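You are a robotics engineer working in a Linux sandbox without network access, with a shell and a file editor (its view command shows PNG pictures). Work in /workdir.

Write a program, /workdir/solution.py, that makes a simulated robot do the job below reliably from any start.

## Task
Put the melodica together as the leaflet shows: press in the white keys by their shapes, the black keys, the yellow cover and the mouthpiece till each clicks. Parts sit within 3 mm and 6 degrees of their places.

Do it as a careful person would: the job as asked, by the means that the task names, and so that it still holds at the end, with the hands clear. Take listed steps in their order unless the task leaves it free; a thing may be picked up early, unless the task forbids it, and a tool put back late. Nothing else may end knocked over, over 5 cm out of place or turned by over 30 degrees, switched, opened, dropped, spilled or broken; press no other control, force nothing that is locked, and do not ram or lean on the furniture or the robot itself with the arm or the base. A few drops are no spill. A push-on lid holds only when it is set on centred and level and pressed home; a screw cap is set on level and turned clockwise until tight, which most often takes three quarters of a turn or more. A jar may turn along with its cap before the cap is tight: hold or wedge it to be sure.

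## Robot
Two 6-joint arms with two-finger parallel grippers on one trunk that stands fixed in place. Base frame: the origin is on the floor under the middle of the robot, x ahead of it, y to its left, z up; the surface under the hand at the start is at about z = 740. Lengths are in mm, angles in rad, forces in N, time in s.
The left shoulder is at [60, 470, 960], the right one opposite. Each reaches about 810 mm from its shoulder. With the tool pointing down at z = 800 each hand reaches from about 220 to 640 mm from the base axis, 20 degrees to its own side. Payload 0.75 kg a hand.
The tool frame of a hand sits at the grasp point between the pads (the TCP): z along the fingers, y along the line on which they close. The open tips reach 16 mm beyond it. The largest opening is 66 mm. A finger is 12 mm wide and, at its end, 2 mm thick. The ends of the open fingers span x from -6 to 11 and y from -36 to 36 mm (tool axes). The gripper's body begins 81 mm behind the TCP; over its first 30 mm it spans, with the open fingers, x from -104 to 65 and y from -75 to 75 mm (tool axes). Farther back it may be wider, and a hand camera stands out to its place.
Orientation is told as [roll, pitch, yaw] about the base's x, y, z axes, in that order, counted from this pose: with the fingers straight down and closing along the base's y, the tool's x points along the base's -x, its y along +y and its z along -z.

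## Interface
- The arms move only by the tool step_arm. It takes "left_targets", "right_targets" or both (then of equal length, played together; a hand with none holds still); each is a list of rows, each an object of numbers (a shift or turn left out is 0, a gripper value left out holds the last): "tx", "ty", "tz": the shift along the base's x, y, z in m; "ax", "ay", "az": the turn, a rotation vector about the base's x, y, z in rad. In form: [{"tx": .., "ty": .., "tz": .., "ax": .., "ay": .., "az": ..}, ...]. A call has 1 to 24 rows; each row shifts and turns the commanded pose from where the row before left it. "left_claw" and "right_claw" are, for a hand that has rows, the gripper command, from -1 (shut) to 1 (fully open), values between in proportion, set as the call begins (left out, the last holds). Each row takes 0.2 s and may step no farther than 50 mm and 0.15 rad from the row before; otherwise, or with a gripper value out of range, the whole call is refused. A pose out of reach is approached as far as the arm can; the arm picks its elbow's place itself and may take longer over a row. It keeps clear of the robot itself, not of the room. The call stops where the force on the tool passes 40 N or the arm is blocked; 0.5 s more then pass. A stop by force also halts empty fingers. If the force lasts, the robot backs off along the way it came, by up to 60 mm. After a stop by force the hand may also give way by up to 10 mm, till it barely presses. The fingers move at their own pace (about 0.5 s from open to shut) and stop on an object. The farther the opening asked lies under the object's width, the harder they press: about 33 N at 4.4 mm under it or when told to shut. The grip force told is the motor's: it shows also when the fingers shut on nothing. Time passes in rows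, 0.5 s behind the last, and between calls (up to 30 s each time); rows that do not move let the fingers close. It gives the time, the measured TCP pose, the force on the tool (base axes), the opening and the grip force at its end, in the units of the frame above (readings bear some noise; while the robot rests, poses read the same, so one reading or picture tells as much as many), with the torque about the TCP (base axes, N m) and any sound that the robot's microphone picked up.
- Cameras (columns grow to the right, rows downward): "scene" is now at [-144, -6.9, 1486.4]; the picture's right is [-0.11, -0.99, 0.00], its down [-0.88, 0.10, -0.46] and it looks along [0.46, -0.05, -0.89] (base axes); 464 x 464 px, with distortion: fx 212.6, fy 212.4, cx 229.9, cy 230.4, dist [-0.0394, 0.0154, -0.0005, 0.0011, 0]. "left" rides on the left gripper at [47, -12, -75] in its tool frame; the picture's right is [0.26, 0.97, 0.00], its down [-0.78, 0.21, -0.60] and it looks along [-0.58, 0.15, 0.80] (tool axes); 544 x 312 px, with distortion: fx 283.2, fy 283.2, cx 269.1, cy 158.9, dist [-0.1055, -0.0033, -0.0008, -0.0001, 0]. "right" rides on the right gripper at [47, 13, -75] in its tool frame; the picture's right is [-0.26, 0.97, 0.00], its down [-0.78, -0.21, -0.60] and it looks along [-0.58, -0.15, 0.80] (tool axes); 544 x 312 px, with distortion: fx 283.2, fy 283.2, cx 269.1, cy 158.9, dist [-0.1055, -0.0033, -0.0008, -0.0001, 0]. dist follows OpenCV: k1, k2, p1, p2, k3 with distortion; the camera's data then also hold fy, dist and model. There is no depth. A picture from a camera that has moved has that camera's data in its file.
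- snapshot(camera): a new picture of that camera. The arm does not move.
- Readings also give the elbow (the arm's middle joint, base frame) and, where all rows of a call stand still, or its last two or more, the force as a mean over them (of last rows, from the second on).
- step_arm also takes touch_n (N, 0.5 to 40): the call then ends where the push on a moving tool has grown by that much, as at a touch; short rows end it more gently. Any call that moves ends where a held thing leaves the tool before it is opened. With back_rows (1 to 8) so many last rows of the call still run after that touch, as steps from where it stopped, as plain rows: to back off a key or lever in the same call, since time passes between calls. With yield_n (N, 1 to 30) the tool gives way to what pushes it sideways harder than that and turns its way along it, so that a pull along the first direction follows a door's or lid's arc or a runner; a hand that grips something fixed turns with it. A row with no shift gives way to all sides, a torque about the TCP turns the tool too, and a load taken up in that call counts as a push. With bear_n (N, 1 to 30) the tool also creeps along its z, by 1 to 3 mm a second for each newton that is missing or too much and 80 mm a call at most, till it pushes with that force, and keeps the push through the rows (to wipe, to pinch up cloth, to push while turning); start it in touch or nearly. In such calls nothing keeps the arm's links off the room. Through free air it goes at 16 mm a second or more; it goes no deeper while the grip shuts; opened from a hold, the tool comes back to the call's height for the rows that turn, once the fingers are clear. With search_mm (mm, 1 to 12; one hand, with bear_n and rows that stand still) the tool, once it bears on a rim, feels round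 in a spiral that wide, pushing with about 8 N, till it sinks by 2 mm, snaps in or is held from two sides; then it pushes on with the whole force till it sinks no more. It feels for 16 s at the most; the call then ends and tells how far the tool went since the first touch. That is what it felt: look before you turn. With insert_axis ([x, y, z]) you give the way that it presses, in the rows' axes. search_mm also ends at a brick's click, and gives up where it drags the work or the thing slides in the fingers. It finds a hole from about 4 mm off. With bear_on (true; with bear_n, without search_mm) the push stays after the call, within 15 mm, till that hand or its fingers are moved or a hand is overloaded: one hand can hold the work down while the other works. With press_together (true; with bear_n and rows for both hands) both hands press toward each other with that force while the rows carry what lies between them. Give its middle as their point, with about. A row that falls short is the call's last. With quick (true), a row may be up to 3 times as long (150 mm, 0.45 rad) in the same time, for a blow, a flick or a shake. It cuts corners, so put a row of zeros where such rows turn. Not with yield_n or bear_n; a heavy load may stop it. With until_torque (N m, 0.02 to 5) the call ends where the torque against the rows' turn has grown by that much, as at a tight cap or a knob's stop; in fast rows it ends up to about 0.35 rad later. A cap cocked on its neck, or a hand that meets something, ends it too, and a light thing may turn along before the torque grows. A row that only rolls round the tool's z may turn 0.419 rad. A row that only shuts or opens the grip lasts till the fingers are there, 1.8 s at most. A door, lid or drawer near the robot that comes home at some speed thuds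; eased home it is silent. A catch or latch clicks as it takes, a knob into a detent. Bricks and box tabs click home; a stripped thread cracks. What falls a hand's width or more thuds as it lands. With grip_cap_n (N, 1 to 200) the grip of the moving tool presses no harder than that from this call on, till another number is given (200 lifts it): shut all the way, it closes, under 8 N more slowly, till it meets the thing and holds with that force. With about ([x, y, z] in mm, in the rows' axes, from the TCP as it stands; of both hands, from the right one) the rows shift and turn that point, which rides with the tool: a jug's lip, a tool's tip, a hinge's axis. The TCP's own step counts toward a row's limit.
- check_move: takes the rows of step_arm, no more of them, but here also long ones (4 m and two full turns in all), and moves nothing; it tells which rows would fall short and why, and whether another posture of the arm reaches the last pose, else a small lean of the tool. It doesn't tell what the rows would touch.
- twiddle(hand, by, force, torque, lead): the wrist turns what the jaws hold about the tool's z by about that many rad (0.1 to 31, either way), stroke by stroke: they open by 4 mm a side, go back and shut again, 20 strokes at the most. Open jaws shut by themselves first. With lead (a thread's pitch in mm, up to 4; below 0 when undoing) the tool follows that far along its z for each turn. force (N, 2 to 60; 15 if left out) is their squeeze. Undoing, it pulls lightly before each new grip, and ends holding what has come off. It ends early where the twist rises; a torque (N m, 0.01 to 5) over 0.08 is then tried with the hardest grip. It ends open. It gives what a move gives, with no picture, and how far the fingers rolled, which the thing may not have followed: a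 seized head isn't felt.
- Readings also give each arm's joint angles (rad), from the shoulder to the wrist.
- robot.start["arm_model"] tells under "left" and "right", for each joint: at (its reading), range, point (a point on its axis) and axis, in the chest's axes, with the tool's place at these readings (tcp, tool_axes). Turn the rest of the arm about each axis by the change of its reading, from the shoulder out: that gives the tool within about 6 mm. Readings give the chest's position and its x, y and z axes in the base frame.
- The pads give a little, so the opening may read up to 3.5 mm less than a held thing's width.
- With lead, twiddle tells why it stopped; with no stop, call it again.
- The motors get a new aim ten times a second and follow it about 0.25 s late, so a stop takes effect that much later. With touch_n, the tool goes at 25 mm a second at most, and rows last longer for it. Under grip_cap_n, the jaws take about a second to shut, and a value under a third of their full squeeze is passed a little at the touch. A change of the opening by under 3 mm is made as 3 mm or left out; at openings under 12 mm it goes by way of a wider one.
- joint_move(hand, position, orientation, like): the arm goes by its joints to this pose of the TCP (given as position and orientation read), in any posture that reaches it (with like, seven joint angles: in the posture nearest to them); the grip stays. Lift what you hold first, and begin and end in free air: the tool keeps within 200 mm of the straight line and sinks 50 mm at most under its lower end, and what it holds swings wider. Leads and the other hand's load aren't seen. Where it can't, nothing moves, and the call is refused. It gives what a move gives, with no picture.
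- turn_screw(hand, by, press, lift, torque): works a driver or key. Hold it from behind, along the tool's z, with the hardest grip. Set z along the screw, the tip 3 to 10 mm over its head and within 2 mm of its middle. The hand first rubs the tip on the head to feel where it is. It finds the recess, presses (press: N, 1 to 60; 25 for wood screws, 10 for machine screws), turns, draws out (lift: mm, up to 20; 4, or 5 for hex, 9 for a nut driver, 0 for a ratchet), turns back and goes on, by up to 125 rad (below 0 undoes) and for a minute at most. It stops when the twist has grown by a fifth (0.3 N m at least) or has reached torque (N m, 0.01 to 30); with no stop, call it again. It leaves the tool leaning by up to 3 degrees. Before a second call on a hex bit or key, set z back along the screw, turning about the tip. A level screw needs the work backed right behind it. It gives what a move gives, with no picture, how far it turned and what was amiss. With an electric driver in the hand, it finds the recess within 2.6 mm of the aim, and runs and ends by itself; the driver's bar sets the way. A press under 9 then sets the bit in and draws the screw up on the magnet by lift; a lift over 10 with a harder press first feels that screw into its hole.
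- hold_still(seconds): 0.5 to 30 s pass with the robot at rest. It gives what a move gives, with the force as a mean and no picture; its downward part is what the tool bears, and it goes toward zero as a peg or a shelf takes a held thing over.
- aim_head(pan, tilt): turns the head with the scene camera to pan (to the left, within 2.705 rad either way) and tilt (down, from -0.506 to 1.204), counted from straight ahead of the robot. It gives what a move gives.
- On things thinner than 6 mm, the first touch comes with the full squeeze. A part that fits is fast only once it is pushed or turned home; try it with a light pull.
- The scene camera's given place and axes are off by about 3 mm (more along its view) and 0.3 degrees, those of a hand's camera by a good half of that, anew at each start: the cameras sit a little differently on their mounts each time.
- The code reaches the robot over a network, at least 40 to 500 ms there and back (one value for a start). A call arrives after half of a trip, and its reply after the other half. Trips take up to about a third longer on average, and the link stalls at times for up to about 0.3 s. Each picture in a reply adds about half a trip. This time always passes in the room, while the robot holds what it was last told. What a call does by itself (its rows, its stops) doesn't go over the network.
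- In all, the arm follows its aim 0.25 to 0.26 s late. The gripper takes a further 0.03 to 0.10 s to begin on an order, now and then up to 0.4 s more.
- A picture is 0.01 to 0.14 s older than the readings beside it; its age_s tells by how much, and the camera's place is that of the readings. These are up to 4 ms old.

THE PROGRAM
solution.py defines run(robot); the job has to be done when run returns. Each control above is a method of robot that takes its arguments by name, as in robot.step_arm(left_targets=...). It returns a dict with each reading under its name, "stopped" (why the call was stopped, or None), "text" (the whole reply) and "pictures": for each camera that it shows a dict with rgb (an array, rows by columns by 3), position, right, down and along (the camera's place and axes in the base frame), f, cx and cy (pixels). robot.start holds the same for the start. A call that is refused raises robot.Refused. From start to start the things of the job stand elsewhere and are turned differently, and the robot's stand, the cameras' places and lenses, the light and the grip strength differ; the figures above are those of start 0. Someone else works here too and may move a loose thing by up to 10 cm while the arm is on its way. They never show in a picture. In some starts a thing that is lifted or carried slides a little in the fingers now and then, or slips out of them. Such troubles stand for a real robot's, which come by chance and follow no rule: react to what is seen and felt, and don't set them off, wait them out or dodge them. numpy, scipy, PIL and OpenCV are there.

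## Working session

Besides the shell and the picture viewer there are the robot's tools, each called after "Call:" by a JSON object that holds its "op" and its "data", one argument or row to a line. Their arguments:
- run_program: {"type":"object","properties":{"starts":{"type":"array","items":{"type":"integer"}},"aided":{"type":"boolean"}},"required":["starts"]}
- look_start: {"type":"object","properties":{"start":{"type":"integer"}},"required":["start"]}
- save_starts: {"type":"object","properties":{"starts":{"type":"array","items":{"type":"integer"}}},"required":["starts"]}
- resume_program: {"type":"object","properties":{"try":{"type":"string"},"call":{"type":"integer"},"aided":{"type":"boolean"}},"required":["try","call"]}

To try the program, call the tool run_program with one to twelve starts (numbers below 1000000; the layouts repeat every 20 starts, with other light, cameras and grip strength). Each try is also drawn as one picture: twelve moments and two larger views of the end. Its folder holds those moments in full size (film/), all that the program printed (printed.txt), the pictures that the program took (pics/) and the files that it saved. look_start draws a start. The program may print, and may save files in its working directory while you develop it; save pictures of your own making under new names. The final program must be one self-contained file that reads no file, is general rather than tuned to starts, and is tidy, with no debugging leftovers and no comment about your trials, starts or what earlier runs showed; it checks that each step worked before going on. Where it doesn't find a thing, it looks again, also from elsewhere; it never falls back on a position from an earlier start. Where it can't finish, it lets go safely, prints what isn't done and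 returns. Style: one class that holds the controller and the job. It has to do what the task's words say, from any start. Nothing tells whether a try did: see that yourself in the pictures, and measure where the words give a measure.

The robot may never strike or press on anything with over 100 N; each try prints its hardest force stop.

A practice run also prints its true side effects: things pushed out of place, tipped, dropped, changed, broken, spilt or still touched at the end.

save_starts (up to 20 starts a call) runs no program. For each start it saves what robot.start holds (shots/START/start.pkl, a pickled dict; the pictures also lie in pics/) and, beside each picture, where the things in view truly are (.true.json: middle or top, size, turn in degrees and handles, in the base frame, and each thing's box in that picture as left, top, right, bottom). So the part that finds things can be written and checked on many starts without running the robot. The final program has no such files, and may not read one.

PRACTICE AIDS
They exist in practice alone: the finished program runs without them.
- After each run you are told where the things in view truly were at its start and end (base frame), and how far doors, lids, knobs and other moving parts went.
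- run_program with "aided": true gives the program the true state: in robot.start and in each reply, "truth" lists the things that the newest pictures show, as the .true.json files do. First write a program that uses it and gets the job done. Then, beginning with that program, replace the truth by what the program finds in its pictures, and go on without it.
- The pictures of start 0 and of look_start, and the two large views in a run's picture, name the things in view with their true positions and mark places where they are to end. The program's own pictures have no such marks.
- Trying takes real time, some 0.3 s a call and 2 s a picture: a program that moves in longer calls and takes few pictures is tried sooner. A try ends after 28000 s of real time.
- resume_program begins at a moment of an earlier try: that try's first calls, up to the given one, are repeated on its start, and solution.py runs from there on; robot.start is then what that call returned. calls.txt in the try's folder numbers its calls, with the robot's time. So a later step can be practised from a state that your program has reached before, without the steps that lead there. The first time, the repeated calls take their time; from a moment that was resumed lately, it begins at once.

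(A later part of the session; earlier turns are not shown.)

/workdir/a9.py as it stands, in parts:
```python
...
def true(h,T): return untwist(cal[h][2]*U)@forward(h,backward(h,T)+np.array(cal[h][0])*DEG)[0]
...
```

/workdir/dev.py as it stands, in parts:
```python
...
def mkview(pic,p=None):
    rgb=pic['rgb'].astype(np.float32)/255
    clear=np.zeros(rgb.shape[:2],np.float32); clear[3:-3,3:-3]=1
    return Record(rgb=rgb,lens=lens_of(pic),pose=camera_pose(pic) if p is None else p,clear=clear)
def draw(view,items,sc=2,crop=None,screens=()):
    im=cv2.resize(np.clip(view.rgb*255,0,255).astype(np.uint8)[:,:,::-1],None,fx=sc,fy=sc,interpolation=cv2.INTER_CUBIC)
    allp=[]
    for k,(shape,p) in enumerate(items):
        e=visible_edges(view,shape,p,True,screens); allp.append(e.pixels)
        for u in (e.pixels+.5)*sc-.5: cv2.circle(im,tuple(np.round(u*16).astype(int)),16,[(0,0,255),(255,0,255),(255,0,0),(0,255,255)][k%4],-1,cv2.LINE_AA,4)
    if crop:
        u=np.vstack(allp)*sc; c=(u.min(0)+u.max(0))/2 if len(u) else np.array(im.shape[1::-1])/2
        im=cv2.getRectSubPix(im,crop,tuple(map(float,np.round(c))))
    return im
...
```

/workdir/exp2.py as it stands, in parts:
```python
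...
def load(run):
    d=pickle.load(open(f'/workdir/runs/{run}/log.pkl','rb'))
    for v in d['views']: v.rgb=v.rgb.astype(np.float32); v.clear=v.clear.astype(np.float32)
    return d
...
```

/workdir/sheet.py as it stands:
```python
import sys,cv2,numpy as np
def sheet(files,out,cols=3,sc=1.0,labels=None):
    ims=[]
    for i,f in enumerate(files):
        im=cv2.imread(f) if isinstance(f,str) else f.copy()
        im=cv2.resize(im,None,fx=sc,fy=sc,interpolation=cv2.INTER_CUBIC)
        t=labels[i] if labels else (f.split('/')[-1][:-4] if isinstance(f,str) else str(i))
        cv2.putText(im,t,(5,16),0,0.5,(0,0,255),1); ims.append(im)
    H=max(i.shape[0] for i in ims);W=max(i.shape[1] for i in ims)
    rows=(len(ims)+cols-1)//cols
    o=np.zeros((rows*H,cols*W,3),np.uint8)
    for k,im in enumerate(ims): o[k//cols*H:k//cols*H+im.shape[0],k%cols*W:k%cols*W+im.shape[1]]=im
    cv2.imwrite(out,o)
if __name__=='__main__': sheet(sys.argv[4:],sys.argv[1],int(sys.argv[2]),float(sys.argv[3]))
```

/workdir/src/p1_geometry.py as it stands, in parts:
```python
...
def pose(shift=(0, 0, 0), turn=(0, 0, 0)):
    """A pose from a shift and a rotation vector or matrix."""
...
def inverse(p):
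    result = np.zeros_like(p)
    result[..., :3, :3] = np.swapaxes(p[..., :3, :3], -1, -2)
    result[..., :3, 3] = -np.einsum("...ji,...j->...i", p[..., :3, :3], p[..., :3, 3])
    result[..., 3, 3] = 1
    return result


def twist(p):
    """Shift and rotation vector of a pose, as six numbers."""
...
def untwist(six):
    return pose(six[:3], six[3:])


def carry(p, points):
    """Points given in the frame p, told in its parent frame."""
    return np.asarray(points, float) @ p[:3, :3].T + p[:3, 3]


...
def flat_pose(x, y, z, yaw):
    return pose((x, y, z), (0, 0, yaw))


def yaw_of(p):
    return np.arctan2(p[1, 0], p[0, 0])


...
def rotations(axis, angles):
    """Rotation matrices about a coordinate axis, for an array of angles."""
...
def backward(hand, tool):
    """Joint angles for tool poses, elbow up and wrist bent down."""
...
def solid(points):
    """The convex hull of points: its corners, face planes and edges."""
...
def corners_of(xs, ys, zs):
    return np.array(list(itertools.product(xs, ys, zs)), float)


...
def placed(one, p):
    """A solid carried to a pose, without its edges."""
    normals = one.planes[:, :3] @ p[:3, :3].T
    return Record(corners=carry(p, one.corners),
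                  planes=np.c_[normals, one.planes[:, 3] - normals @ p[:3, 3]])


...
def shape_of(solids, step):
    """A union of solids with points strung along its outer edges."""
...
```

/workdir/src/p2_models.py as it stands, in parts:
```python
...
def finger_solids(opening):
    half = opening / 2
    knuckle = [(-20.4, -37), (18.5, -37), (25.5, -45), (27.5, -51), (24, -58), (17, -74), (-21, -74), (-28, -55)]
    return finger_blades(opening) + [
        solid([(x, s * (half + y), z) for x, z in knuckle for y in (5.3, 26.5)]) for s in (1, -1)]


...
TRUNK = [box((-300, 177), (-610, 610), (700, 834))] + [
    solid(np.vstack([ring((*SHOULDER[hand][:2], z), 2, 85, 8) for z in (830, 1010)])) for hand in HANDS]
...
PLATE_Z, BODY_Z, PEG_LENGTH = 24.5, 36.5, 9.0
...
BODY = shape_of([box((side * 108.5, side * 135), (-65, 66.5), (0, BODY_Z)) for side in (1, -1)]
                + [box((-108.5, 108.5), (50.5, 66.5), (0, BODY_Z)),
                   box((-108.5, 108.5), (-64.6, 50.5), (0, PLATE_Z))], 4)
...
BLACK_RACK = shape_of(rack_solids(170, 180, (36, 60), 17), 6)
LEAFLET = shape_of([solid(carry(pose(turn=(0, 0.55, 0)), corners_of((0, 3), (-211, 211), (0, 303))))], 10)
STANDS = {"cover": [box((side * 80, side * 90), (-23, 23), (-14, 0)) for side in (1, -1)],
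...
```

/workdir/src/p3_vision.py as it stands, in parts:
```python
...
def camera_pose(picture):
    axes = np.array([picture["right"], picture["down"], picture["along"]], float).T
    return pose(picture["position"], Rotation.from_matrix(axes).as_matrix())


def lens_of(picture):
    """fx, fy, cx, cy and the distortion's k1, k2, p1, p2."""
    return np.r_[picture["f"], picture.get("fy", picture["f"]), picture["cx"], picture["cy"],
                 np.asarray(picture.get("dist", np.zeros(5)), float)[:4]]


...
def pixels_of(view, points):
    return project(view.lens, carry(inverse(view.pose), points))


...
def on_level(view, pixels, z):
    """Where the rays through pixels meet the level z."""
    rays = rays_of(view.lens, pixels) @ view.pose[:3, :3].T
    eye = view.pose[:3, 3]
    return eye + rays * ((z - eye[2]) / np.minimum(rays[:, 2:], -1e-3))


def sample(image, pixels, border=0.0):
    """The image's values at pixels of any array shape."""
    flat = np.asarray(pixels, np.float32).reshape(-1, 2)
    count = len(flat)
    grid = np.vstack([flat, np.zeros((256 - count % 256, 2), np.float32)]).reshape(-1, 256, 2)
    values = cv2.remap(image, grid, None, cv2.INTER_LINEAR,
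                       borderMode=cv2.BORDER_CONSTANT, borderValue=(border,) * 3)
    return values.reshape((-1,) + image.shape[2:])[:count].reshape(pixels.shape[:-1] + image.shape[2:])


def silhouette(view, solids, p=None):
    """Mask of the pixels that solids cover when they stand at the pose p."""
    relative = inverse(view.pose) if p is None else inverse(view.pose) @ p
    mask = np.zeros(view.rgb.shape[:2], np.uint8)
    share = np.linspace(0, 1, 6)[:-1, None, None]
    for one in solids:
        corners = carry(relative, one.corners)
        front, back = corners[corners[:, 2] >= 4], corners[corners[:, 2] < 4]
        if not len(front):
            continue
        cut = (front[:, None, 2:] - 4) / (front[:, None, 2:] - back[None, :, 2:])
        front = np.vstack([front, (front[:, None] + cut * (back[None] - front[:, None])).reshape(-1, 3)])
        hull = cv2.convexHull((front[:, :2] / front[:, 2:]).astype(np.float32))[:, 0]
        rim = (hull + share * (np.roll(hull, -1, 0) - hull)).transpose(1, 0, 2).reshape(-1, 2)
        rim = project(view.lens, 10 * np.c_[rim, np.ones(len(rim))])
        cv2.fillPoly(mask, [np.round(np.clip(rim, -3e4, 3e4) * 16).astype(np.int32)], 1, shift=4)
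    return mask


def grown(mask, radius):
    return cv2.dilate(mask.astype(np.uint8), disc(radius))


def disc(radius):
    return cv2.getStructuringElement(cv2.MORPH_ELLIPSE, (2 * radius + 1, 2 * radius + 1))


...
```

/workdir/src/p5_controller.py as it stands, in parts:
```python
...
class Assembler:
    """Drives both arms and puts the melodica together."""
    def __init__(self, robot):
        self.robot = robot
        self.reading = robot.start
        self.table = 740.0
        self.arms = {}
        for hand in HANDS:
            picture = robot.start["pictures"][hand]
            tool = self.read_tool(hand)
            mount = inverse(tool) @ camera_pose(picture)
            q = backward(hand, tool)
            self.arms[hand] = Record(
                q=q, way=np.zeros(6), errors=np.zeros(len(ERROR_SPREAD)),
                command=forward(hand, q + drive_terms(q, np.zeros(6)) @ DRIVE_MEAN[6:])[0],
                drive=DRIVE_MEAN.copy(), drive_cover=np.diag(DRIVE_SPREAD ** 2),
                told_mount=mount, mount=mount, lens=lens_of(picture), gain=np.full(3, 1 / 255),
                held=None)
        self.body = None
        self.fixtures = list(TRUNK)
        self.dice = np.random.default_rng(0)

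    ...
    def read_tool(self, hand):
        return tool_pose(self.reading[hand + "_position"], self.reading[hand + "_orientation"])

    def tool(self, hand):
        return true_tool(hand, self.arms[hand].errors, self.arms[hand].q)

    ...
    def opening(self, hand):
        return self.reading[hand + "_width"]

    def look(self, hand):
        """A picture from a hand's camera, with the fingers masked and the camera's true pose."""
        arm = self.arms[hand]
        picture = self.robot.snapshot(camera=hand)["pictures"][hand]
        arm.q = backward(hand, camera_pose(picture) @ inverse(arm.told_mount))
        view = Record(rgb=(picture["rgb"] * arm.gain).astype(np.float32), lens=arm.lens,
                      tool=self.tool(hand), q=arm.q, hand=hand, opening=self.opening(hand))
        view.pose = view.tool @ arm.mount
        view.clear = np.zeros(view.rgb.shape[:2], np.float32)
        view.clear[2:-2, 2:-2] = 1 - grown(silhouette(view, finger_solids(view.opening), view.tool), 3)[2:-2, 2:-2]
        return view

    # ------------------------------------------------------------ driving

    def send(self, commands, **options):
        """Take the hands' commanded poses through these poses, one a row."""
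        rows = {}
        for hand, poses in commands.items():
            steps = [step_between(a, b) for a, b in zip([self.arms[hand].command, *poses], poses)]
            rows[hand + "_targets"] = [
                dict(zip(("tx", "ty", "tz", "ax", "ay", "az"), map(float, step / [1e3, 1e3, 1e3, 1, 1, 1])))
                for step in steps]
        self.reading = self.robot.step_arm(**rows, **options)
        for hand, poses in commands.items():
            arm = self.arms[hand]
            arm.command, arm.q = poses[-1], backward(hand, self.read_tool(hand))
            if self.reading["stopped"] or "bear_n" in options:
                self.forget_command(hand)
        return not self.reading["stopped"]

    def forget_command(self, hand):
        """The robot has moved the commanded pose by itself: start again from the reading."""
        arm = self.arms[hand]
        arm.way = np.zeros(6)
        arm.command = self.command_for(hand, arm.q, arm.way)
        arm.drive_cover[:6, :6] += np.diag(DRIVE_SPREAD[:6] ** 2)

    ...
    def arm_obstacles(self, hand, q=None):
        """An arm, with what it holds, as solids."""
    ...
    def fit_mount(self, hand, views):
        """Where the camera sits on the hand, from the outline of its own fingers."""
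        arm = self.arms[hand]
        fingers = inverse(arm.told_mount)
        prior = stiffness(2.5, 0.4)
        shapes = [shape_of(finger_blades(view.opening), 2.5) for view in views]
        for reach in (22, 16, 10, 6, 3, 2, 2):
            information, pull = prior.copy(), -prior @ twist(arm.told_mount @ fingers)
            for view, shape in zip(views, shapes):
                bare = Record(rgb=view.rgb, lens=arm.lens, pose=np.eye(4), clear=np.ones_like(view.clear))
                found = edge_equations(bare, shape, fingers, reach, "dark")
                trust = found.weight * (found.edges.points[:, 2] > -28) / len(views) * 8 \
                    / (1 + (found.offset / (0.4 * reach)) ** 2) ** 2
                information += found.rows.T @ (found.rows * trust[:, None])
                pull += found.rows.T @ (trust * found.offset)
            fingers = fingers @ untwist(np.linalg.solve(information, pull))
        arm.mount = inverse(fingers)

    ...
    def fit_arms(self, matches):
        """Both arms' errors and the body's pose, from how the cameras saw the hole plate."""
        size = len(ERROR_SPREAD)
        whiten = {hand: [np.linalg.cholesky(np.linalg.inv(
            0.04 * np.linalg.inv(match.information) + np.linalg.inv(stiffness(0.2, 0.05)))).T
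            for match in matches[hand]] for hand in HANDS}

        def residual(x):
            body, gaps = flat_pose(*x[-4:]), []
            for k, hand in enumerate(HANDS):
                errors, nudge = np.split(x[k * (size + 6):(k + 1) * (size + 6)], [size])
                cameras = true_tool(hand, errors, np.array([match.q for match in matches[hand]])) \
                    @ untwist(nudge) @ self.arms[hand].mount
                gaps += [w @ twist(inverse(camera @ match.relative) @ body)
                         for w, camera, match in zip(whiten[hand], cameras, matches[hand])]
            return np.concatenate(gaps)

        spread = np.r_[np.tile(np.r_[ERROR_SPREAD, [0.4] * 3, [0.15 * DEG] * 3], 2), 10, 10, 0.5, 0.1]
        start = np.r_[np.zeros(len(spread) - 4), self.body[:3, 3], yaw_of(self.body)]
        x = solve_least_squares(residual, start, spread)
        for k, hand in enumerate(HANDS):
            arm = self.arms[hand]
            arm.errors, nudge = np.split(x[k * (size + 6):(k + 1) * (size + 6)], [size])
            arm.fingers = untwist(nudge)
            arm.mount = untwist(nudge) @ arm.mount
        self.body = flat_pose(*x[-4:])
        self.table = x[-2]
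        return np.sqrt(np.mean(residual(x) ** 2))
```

View /workdir/v/b1.png

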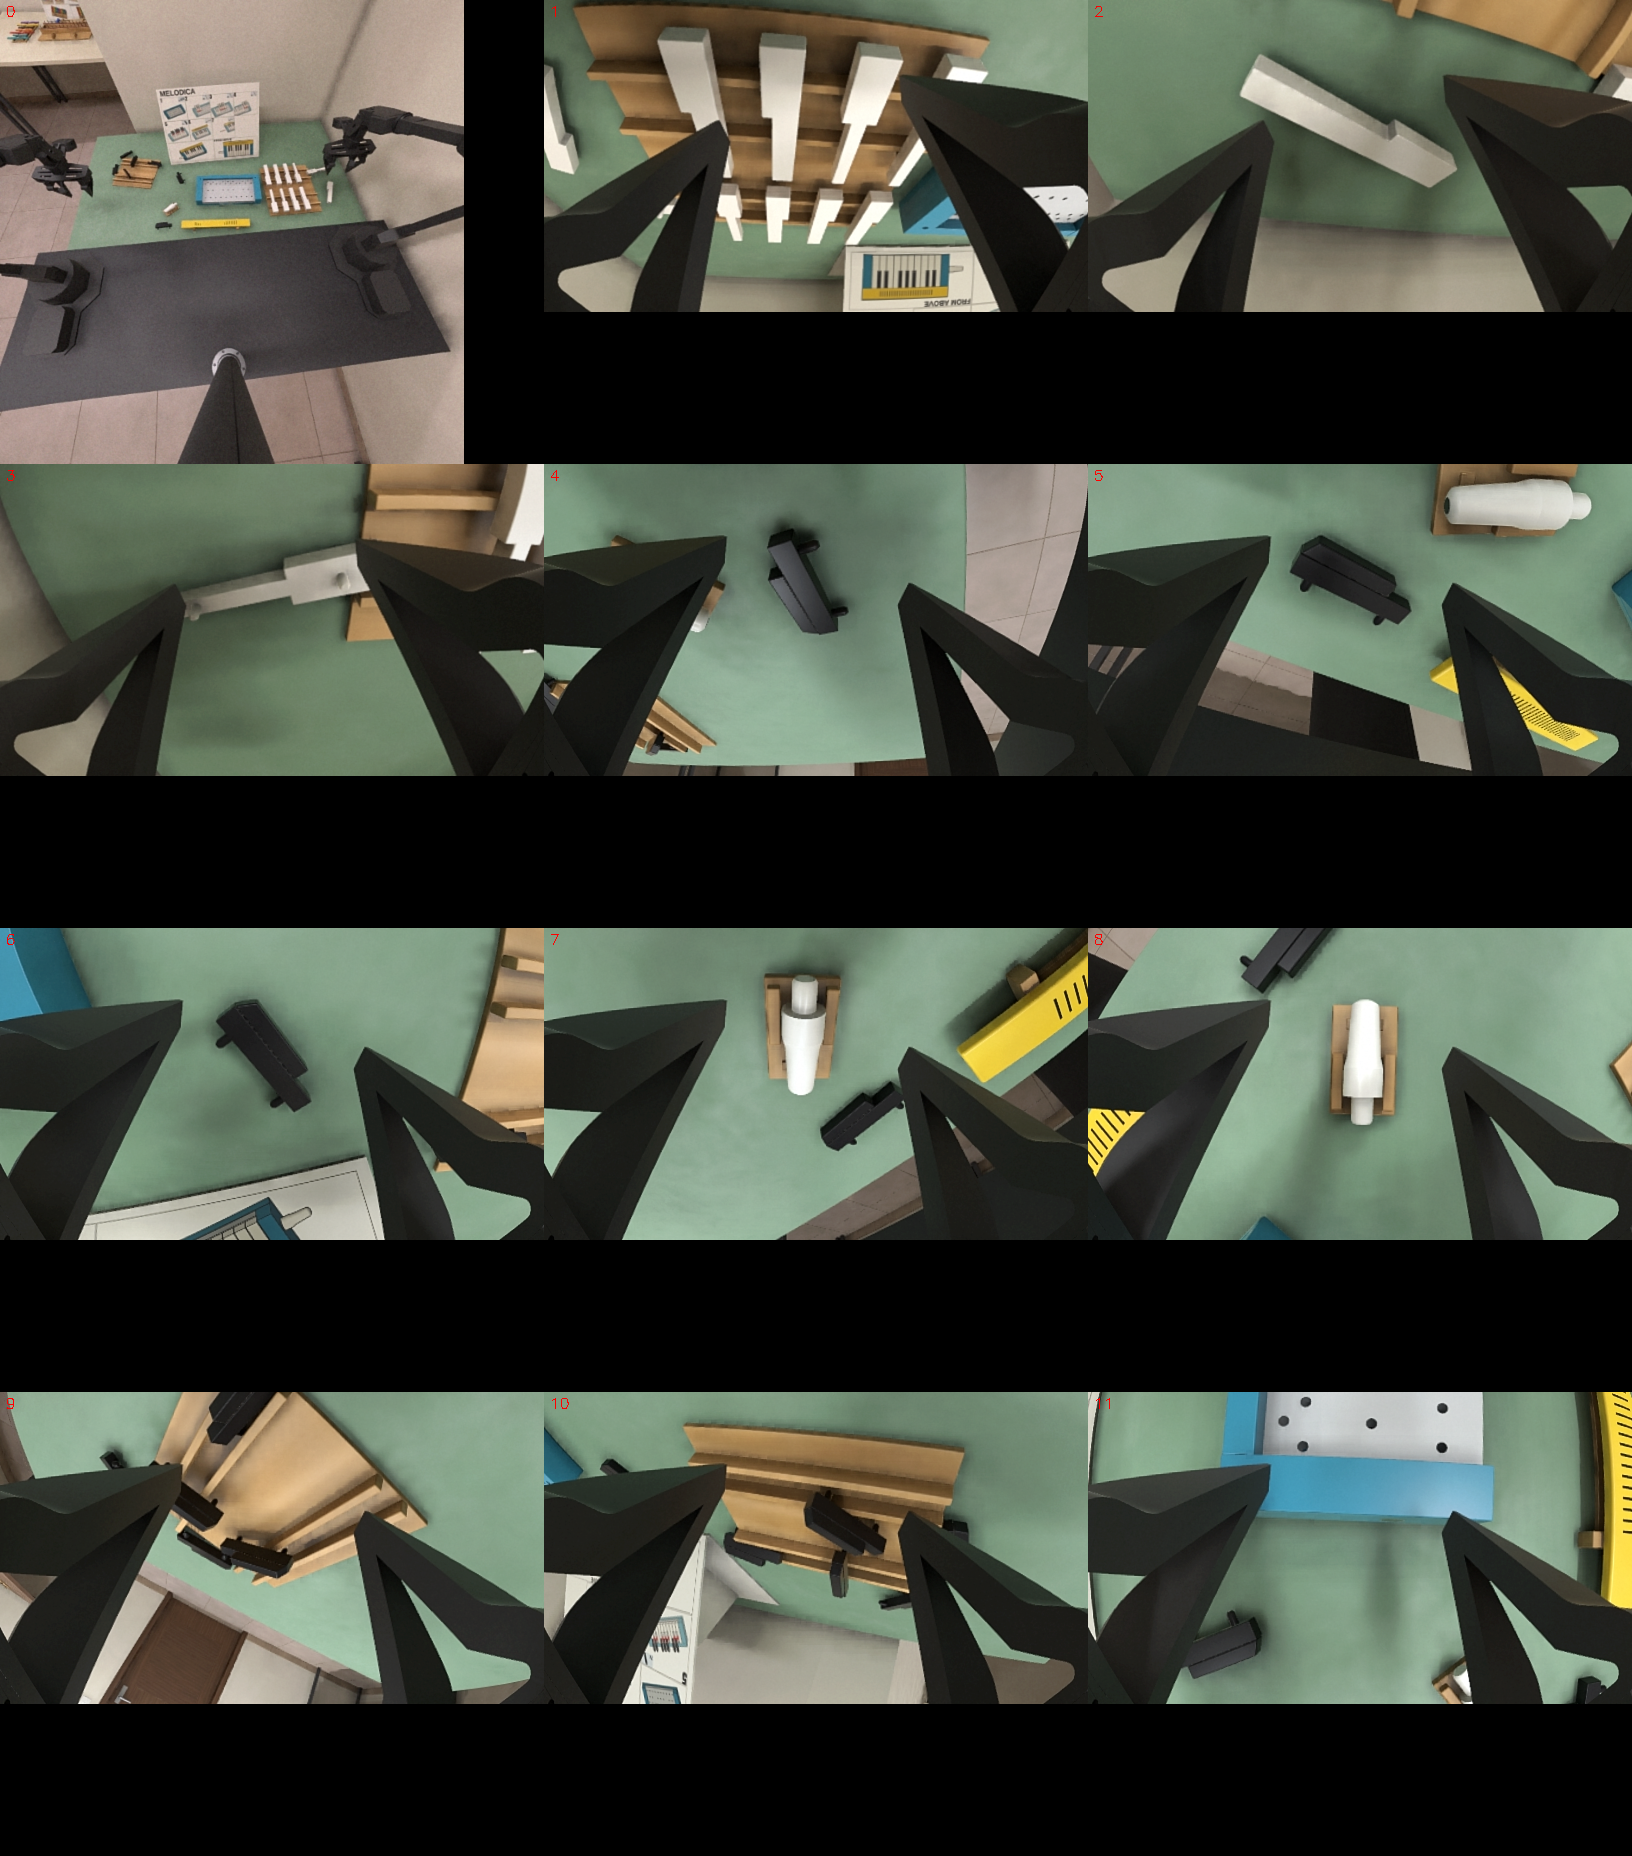

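```bash
cd /workdir && python - <<'E'
import re
s=open('src/p3_vision.py').read()
s=s.replace('''def sample(image, pixels, border=0.0):
    """The image's values at pixels of any array shape."""''','''def sample(image, pixels):
    """An 8-bit image's values, from 0 to 1, at pixels of any array shape."""''')
s=s.replace('''    values = cv2.remap(image, grid, None, cv2.INTER_LINEAR,
                       borderMode=cv2.BORDER_CONSTANT, borderValue=(border,) * 3)
''','''    values = cv2.remap(image, grid, None, cv2.INTER_LINEAR) / np.float32(255)
''')
s=s.replace('''def silhouette(''','''def view_of(picture, gain, lens, p, screens):
    """A colour-balanced picture with its camera, and a mask of the pixels that no screen covers."""
    view = Record(rgb=np.clip(picture["rgb"] * gain + 0.5, 0, 255).astype(np.uint8), lens=lens, pose=p)
    view.clear = np.zeros(view.rgb.shape[:2], np.uint8)
    view.clear[2:-2, 2:-2] = 255 - 255 * grown(silhouette(view, screens), 3)[2:-2, 2:-2]
    return view


def silhouette(''')
open('src/p3_vision.py','w').write(s)
s=open('src/p5_controller.py').read()
a=s.index('        view = Record(rgb=(picture'); b=s.index('    # ------------------------------------------------------------ driving')
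s=s[:a]+'''        tool = self.tool(hand)
        view = view_of(picture, arm.gain, arm.lens, tool @ arm.mount,
                       [placed(one, tool) for one in finger_solids(self.opening(hand))])
        view.hand, view.tool, view.q, view.opening = hand, tool, arm.q, self.opening(hand)
        return view

    def overview(self, picture=None):
        """A picture from the scene camera, with the robot masked."""
        picture = picture or self.robot.snapshot(camera="scene")["pictures"]["scene"]
        return view_of(picture, balance([picture["rgb"]]), lens_of(picture), camera_pose(picture),
                       TRUNK + self.arm_obstacles("left") + self.arm_obstacles("right"))

'''+s[b:]
s=s.replace('gain=np.full(3, 1 / 255)','gain=np.ones(3)').replace('clear=np.ones_like(view.clear)','clear=np.full_like(view.clear, 255)').replace('            arm.fingers = untwist(nudge)\n','')
s=s.replace('''        for hand, poses in commands.items():
            arm = self.arms[hand]
            arm.command, arm.q = poses[-1], backward(hand, self.read_tool(hand))
            if self.reading["stopped"] or "bear_n" in options:
                self.forget_command(hand)
        return not self.reading["stopped"]
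''','''        self.clicks += any(line.startswith("heard") and ("snap" in line or "click" in line)
                           for line in self.reading["text"].splitlines())
        for hand, poses in commands.items():
            self.arms[hand].command, self.arms[hand].q = poses[-1], backward(hand, self.read_tool(hand))
        upset = HANDS if self.reading["stopped"] else commands if "short by" in self.reading["text"] else ()
        for hand in upset:
            self.forget_command(hand)
        return not upset
''')
s=s.replace('''        self.body = None
''','''        self.clicks = 0
        self.body = self.mat = None
        self.racks, self.parts, self.seated = [], [], []
''')
open('src/p5_controller.py','w').write(s)
s=open('dev.py').read()
s=s.replace('''    rgb=pic['rgb'].astype(np.float32)/255
    clear=np.zeros(rgb.shape[:2],np.float32); clear[3:-3,3:-3]=1
    return Record(rgb=rgb,lens=lens_of(pic),pose=camera_pose(pic) if p is None else p,clear=clear)''','''    return view_of(pic,balance([pic['rgb']]),lens_of(pic),camera_pose(pic) if p is None else p,[])''').replace('np.clip(view.rgb*255,0,255).astype(np.uint8)[:,:,::-1]','view.rgb[:,:,::-1]')
open('dev.py','w').write(s)
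E
cat > src/p4_finding.py <<'E'


# ---------------------------------------------------------------- finding things

MAT_COLOUR = np.array([102.0, 123.0, 101.0])


def tints(rgb):
    """How green and how warm each colour is, whatever its brightness."""
    red, green, blue = np.moveaxis(np.log(rgb + np.float32(5)), -1, 0)
    return 2 * green - red - blue, red - blue


def balance(images):
    """The gains that give the green mat its usual colour in a camera's pictures."""
    rgb = np.vstack([image[::3, ::3].reshape(-1, 3) for image in images])
    green, warm = tints(rgb)
    mat = rgb[(green > 0.28) & (np.abs(warm) < 0.4) & (rgb[:, 1] > 50)]
    return MAT_COLOUR / np.median(mat, 0) if len(mat) > 100 else np.ones(3)


def materials(view):
    """A mask for each colour that things here have."""
    green, warm = tints(cv2.GaussianBlur(view.rgb, (0, 0), 0.6))
    value = view.rgb.max(2)
    masks = dict(mat=(green > 0.2) & (np.abs(warm) < 0.33) & (value > 35),
                 teal=(warm < -0.45) & (value > 40),
                 yellow=(warm > 0.6) & (green > 0.52) & (value > 60),
                 wood=(warm > 0.33) & (green < 0.45) & (value > 35),
                 pale=(green < 0.2) & (np.abs(warm) < 0.3) & (value > 72),
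                 dark=(green < 0.22) & (np.abs(warm) < 0.36) & (value <= 72))
    return {name: mask * view.clear for name, mask in masks.items()}


def patches(mask):
    """The pixels of each connected patch of a mask, the largest patch first."""
    _, labels, stats, _ = cv2.connectedComponentsWithStats(mask.astype(np.uint8))
    return [np.argwhere(labels == i + 1)[:, ::-1] for i in np.argsort(-stats[1:, 4]) if stats[i + 1, 4] >= 30]


def rectangle(points, z):
    """Pose, with x along the longer side, and half sizes of the smallest rectangle round points."""
    middle, size, angle = cv2.minAreaRect(points[:, :2].astype(np.float32))
    return flat_pose(*middle, z, (angle + 90 * (size[0] < size[1])) * DEG), np.sort(size)[::-1] / 2


def flat_poses(xs, ys, z, yaws):
    """All the upright poses on a grid."""
    grid = np.array(list(itertools.product(xs, ys, [z], yaws)))
    poses = np.tile(np.eye(4), (len(grid), 1, 1))
    poses[:, :3, :3], poses[:, :3, 3] = rotations(2, grid[:, 3]), grid[:, :3]
    return poses


def spread_out(poses, points):
    """The same points carried to each of the poses."""
    return np.einsum("nij,kj->nki", poses[:, :3, :3], np.asarray(points, float)) + poses[:, None, :3, 3]


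def find_mat(view, z):
    """The table's top: its pose, with x leading away from the robot, and its half sizes."""
    mask = cv2.morphologyEx(materials(view)["mat"], cv2.MORPH_OPEN, disc(2))
    pieces = [on_level(view, pixels, z) for pixels in patches(mask)]
    pieces = [points for points in pieces if norm(points.mean(0) - pieces[0].mean(0)) < 800]
    if not pieces:
        return None
    p, half = rectangle(np.vstack(pieces), z)
    return Record(pose=flat_pose(*p[:3, 3], yaw_of(p) % np.pi - np.pi / 2), half=half[::-1])


def find_body(view, z):
    """Where the body stands, but for which way round."""
    masks = materials(view)
    for pixels in patches(cv2.morphologyEx(masks["teal"], cv2.MORPH_CLOSE, disc(1))):
        p, half = rectangle(on_level(view, pixels, z + BODY_Z / 2), z)
        if 120 < half[0] < 170 and 55 < half[1] < 110:
            return p
    return None


def find_leaflet(view, mat):
    """The pose at which the leaflet's white margin stands out best from the mat."""
    masks = materials(view)

    def rim(inset):
        sides = [(0, side * (211 - inset), z) for side in (1, -1) for z in range(10, 150, 10)]
        return carry(LEAFLET_LEAN, sides + [(0, y, inset) for y in range(-200, 201, 10)])

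    best = mat.pose
    for span, turn in ((260, 0.3), (24, 0.06)):
        steps = np.linspace(-span, span, 33 if span > 50 else 13)
        poses = best @ flat_poses(steps, steps, 0, np.linspace(-turn, turn, 9))
        inner, outer = (pixels_of(view, spread_out(poses, rim(inset))) for inset in (7, -9))
        merit = (sample(masks["pale"], inner) * (0.2 + sample(masks["mat"], outer))).sum(1)
        best = poses[merit.argmax()]
    return best
E
python - <<'E'
s=open('/workdir/src/p2_models.py').read()
s=s.replace('''LEAFLET = shape_of([solid(carry(pose(turn=(0, 0.55, 0)), corners_of((0, 3), (-211, 211), (0, 303))))], 10)''','''LEAFLET_LEAN = pose(turn=(0, 0.55, 0))
LEAFLET = solid(np.vstack([carry(LEAFLET_LEAN, corners_of((-3, 6), (-215, 215), (0, 307))),
                           corners_of([170], (-215, 215), [0])]))''')
open('/workdir/src/p2_models.py','w').write(s)
E
cat > b1.py <<'E'
from dev import *
ims=[]
for k in range(20):
    st=pickle.load(open(f'shots/{k}/start.pkl','rb')); s=Assembler(Record(start=st)); v=s.overview(st['pictures']['scene']); b=json.load(open(f'shots/{k}/pics/000_scene.true.json'))['things'][0]
    t=time.time(); m=find_mat(v,740); B=find_body(v,740); L=find_leaflet(v,m)
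    print(k,m.pose[:2,3],'%.1f'%(yaw_of(m.pose)/DEG),m.half,'body',B[:2,3]-b['centre'][:2],'%.1f'%((yaw_of(B)/DEG-b['yaw']+90)%180-90),'leaf',twist(inverse(m.pose)@L)[[0,1,5]]-[m.half[0],0,0],'%.1f'%(time.time()-t))
    ims.append(draw(v,[(shape_of([LEAFLET],20),L),(BODY,B),(shape_of([box(m.half[0]*np.array([-1,1]),m.half[1]*np.array([-1,1]),(-1,0))],30),m.pose)],1)[20:300,12:452])
sheet(ims,'v/b1.png',4,1.0)
E
python b1.py
```

```text
0 [549.38 -15.69] -0.0 [311.31 596.92] body [2.8  1.84] 0.1 leaf [-246.31    0.      0.  ] 0.6
1 [550.6  -12.29] 0.1 [310.7  599.96] body [-2.77  5.04] 0.9 leaf [-241.71  -16.55   -0.12] 0.4Traceback (most recent call last):
  File "/workdir/b1.py", line 6, in <module>
    print(k,m.pose[:2,3],'%.1f'%(yaw_of(m.pose)/DEG),m.half,'body',B[:2,3]-b['centre'][:2],'%.1f'%((yaw_of(B)/DEG-b['yaw']+90)%180-90),'leaf',twist(inverse(m.pose)@L)[[0,1,5]]-[m.half[0],0,0],'%.1f'%(time.time()-t))
                                                                   ~^^^^^^
TypeError: 'NoneType' object is not subscriptable
```

View /workdir/v/b1.png

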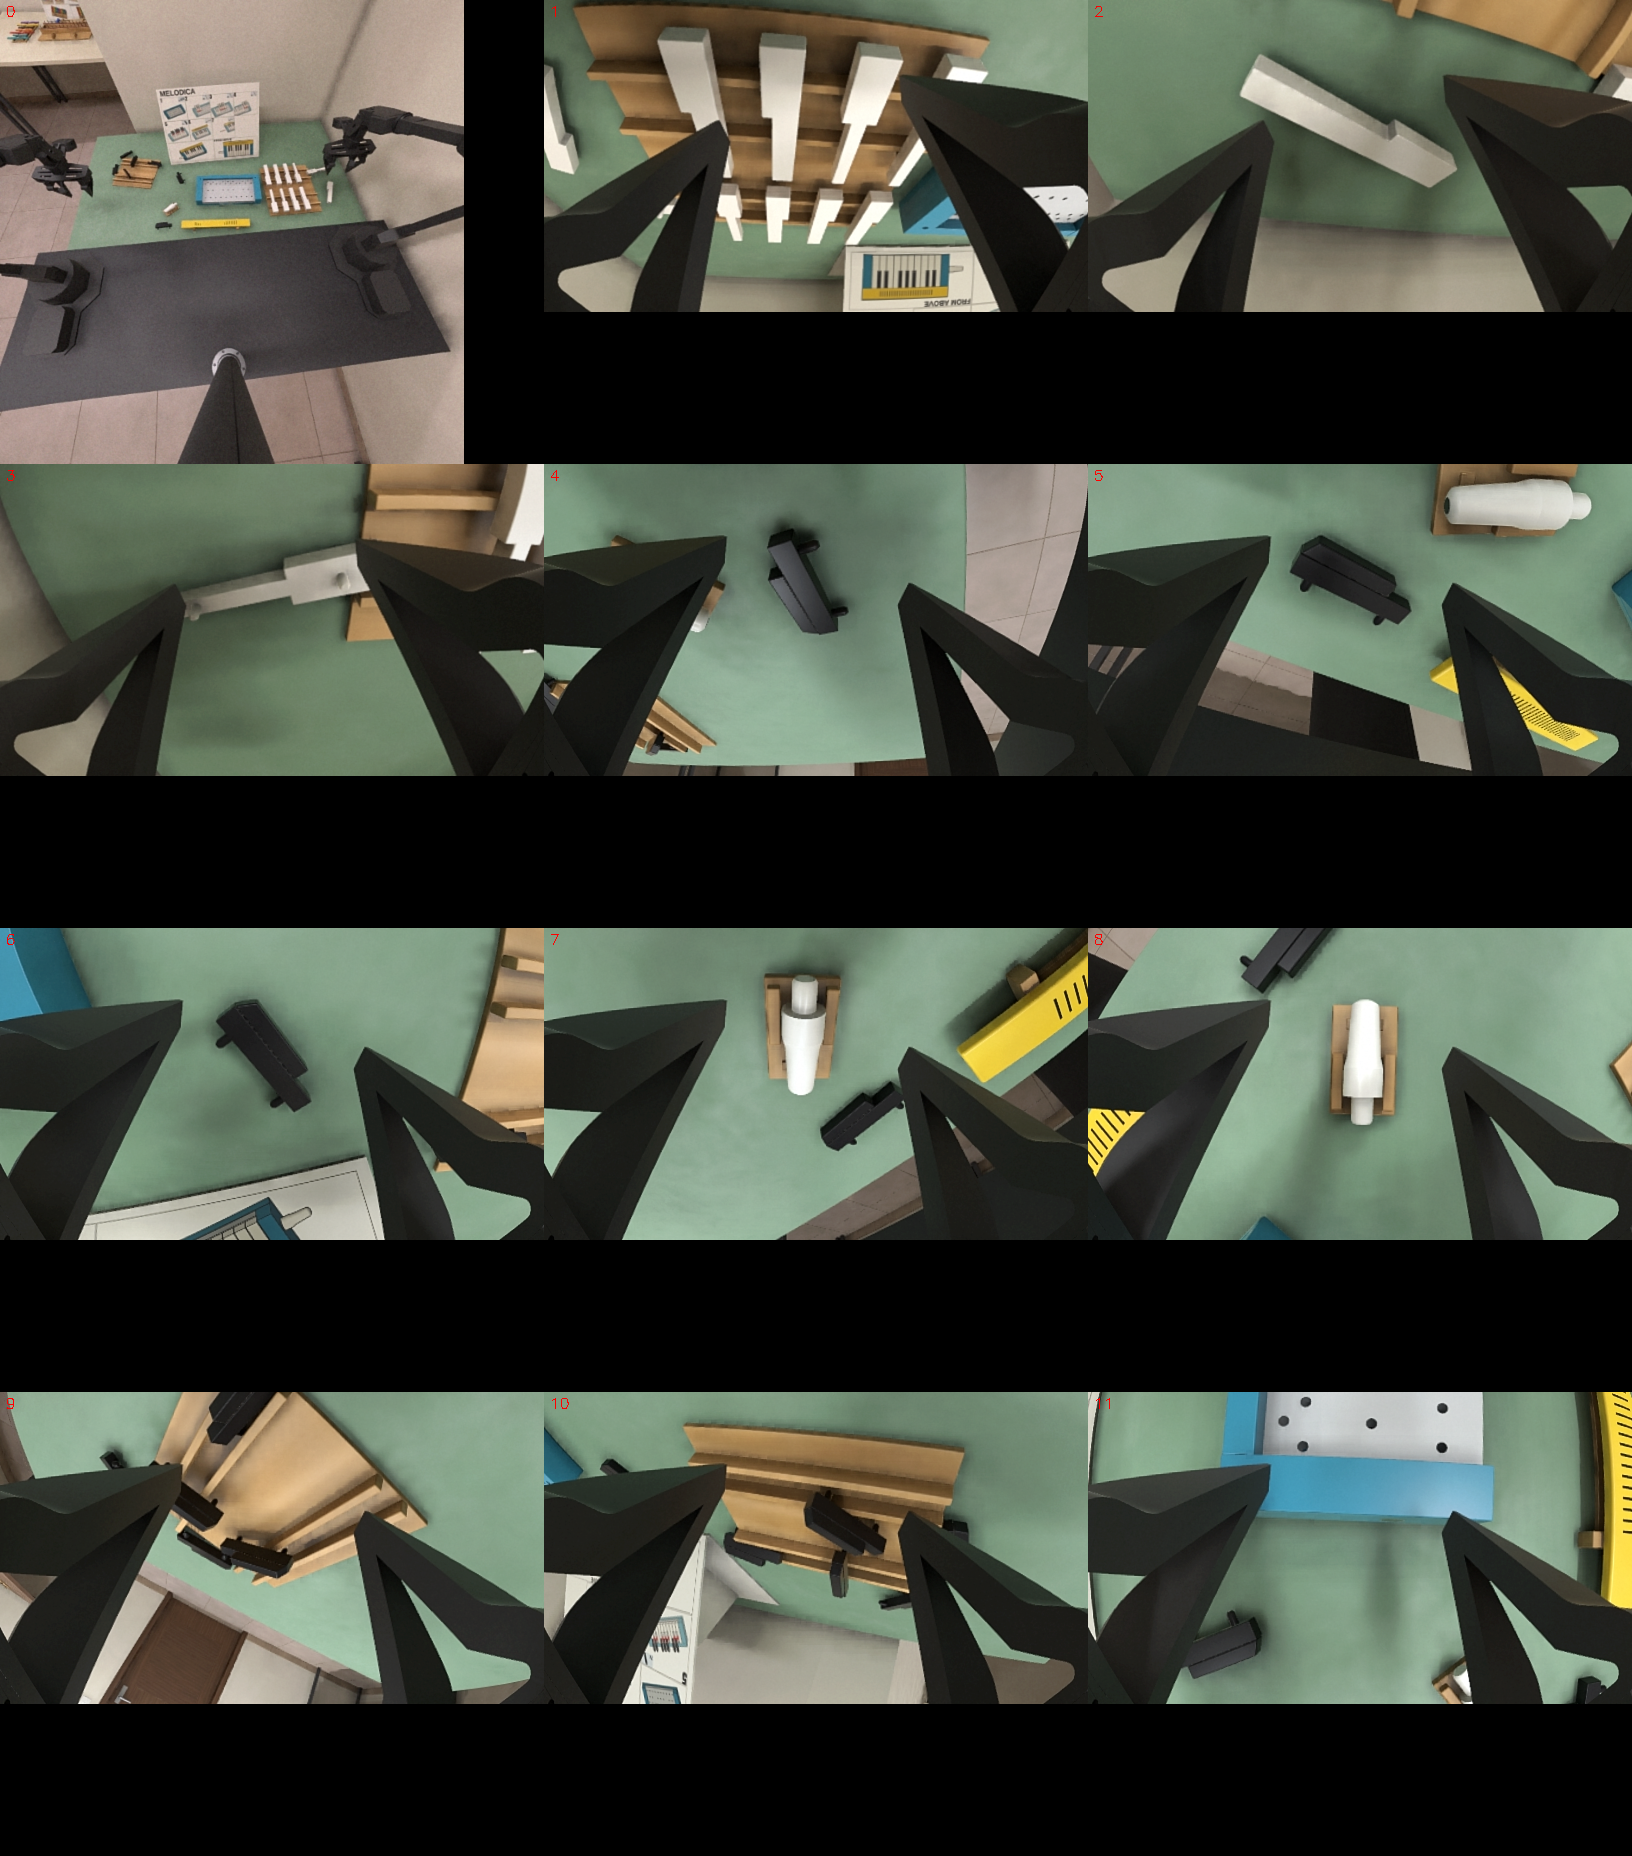

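```bash
cd /workdir && sed -i 's/L=find_leaflet(v,m)$/L=find_leaflet(v,m); B=np.eye(4) if B is None else B/' b1.py && python b1.py
```

```text
0 [549.38 -15.69] -0.0 [311.31 596.92] body [2.8  1.84] 0.1 leaf [-246.31    0.      0.  ] 0.6
1 [550.6  -12.29] 0.1 [310.7  599.96] body [-2.77  5.04] 0.9 leaf [-241.71  -16.55   -0.12] 0.5
2 [512.61 -15.86] -0.6 [265.89 600.54] body [-503.   18.] -90.0 leaf [-320.43 -106.37    0.03] 0.5
3 [521.79 -11.78] 0.0 [287.11 601.  ] body [7.92 6.02] 0.2 leaf [-218.42  -76.96    0.09] 0.5
4 [515.16 -71.14] 0.0 [277.34 607.32] body [14.17  0.83] -1.1 leaf [-248.84  -16.25   -0.03] 0.6
5 [526.7   -6.55] 0.1 [290.92 600.53] body [5.79 9.71] 0.7 leaf [-209.67   -3.75   -0.03] 0.5
6 [552.78 -69.79] 0.1 [315.9  597.91] body [ 1.07 -1.18] -1.2 leaf [-259.78   -8.58   -0.06] 0.5
7 [ 503.65 -113.37] 0.6 [262.86 602.92] body [-503.   32.] -88.0 leaf [-312.21    8.27   -0.05] 0.5
8 [546.7  -15.99] 0.0 [308.53 594.07] body [2.24 3.12] -0.2 leaf [-227.28 -162.5     0.06] 0.6
9 [532.06 -17.77] 0.1 [297.69 602.32] body [2.88 1.32] -0.3 leaf [-201.39  -89.16   -0.14] 0.5
10 [533.68 -25.92] 0.3 [294.47 599.04] body [-486.   42.] -75.0 leaf [-418.29  -74.79   -0.27] 0.5
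11 [ 554.59 -122.62] 0.1 [320.74 602.11] body [ 4.07 -4.36] -0.2 leaf [-268.63  -60.45    0.16] 0.5
12 [552.4  -77.45] 0.6 [318.03 602.84] body [10.52 -7.56] 0.2 leaf [-261.     49.35   -0.09] 0.5
13 [549.6  -25.12] 0.3 [317.12 601.56] body [ 5.24 -7.4 ] -0.6 leaf [-239.87  -56.75    0.  ] 0.5
14 [ 489.03 -120.52] 0.1 [252.94 598.82] body [ 4.82 -2.25] 0.1 leaf [-150.55  -60.42    0.06] 0.5
15 [523.17 -20.02] -0.3 [287.13 597.62] body [1.07 3.66] 0.0 leaf [-254.63  -48.75   -0.05] 0.5
16 [567.44 -72.46] 0.2 [330.15 600.19] body [-0.42  1.7 ] 1.3 leaf [-236.63  -97.8     0.12] 0.5
17 [520.3  -20.01] 0.5 [289.45 606.03] body [6.74 0.12] 0.1 leaf [-220.46   97.8     0.05] 0.5
18 [496.   -19.72] 0.1 [264.49 600.3 ] body [1.48 0.86] -1.8 leaf [-146.74 -174.75    0.03] 0.5
19 [531.68 -18.06] 0.1 [293.   598.75] body [ 5.46 -0.32] 0.5 leaf [-209.36  -80.82    0.12] 0.5
```

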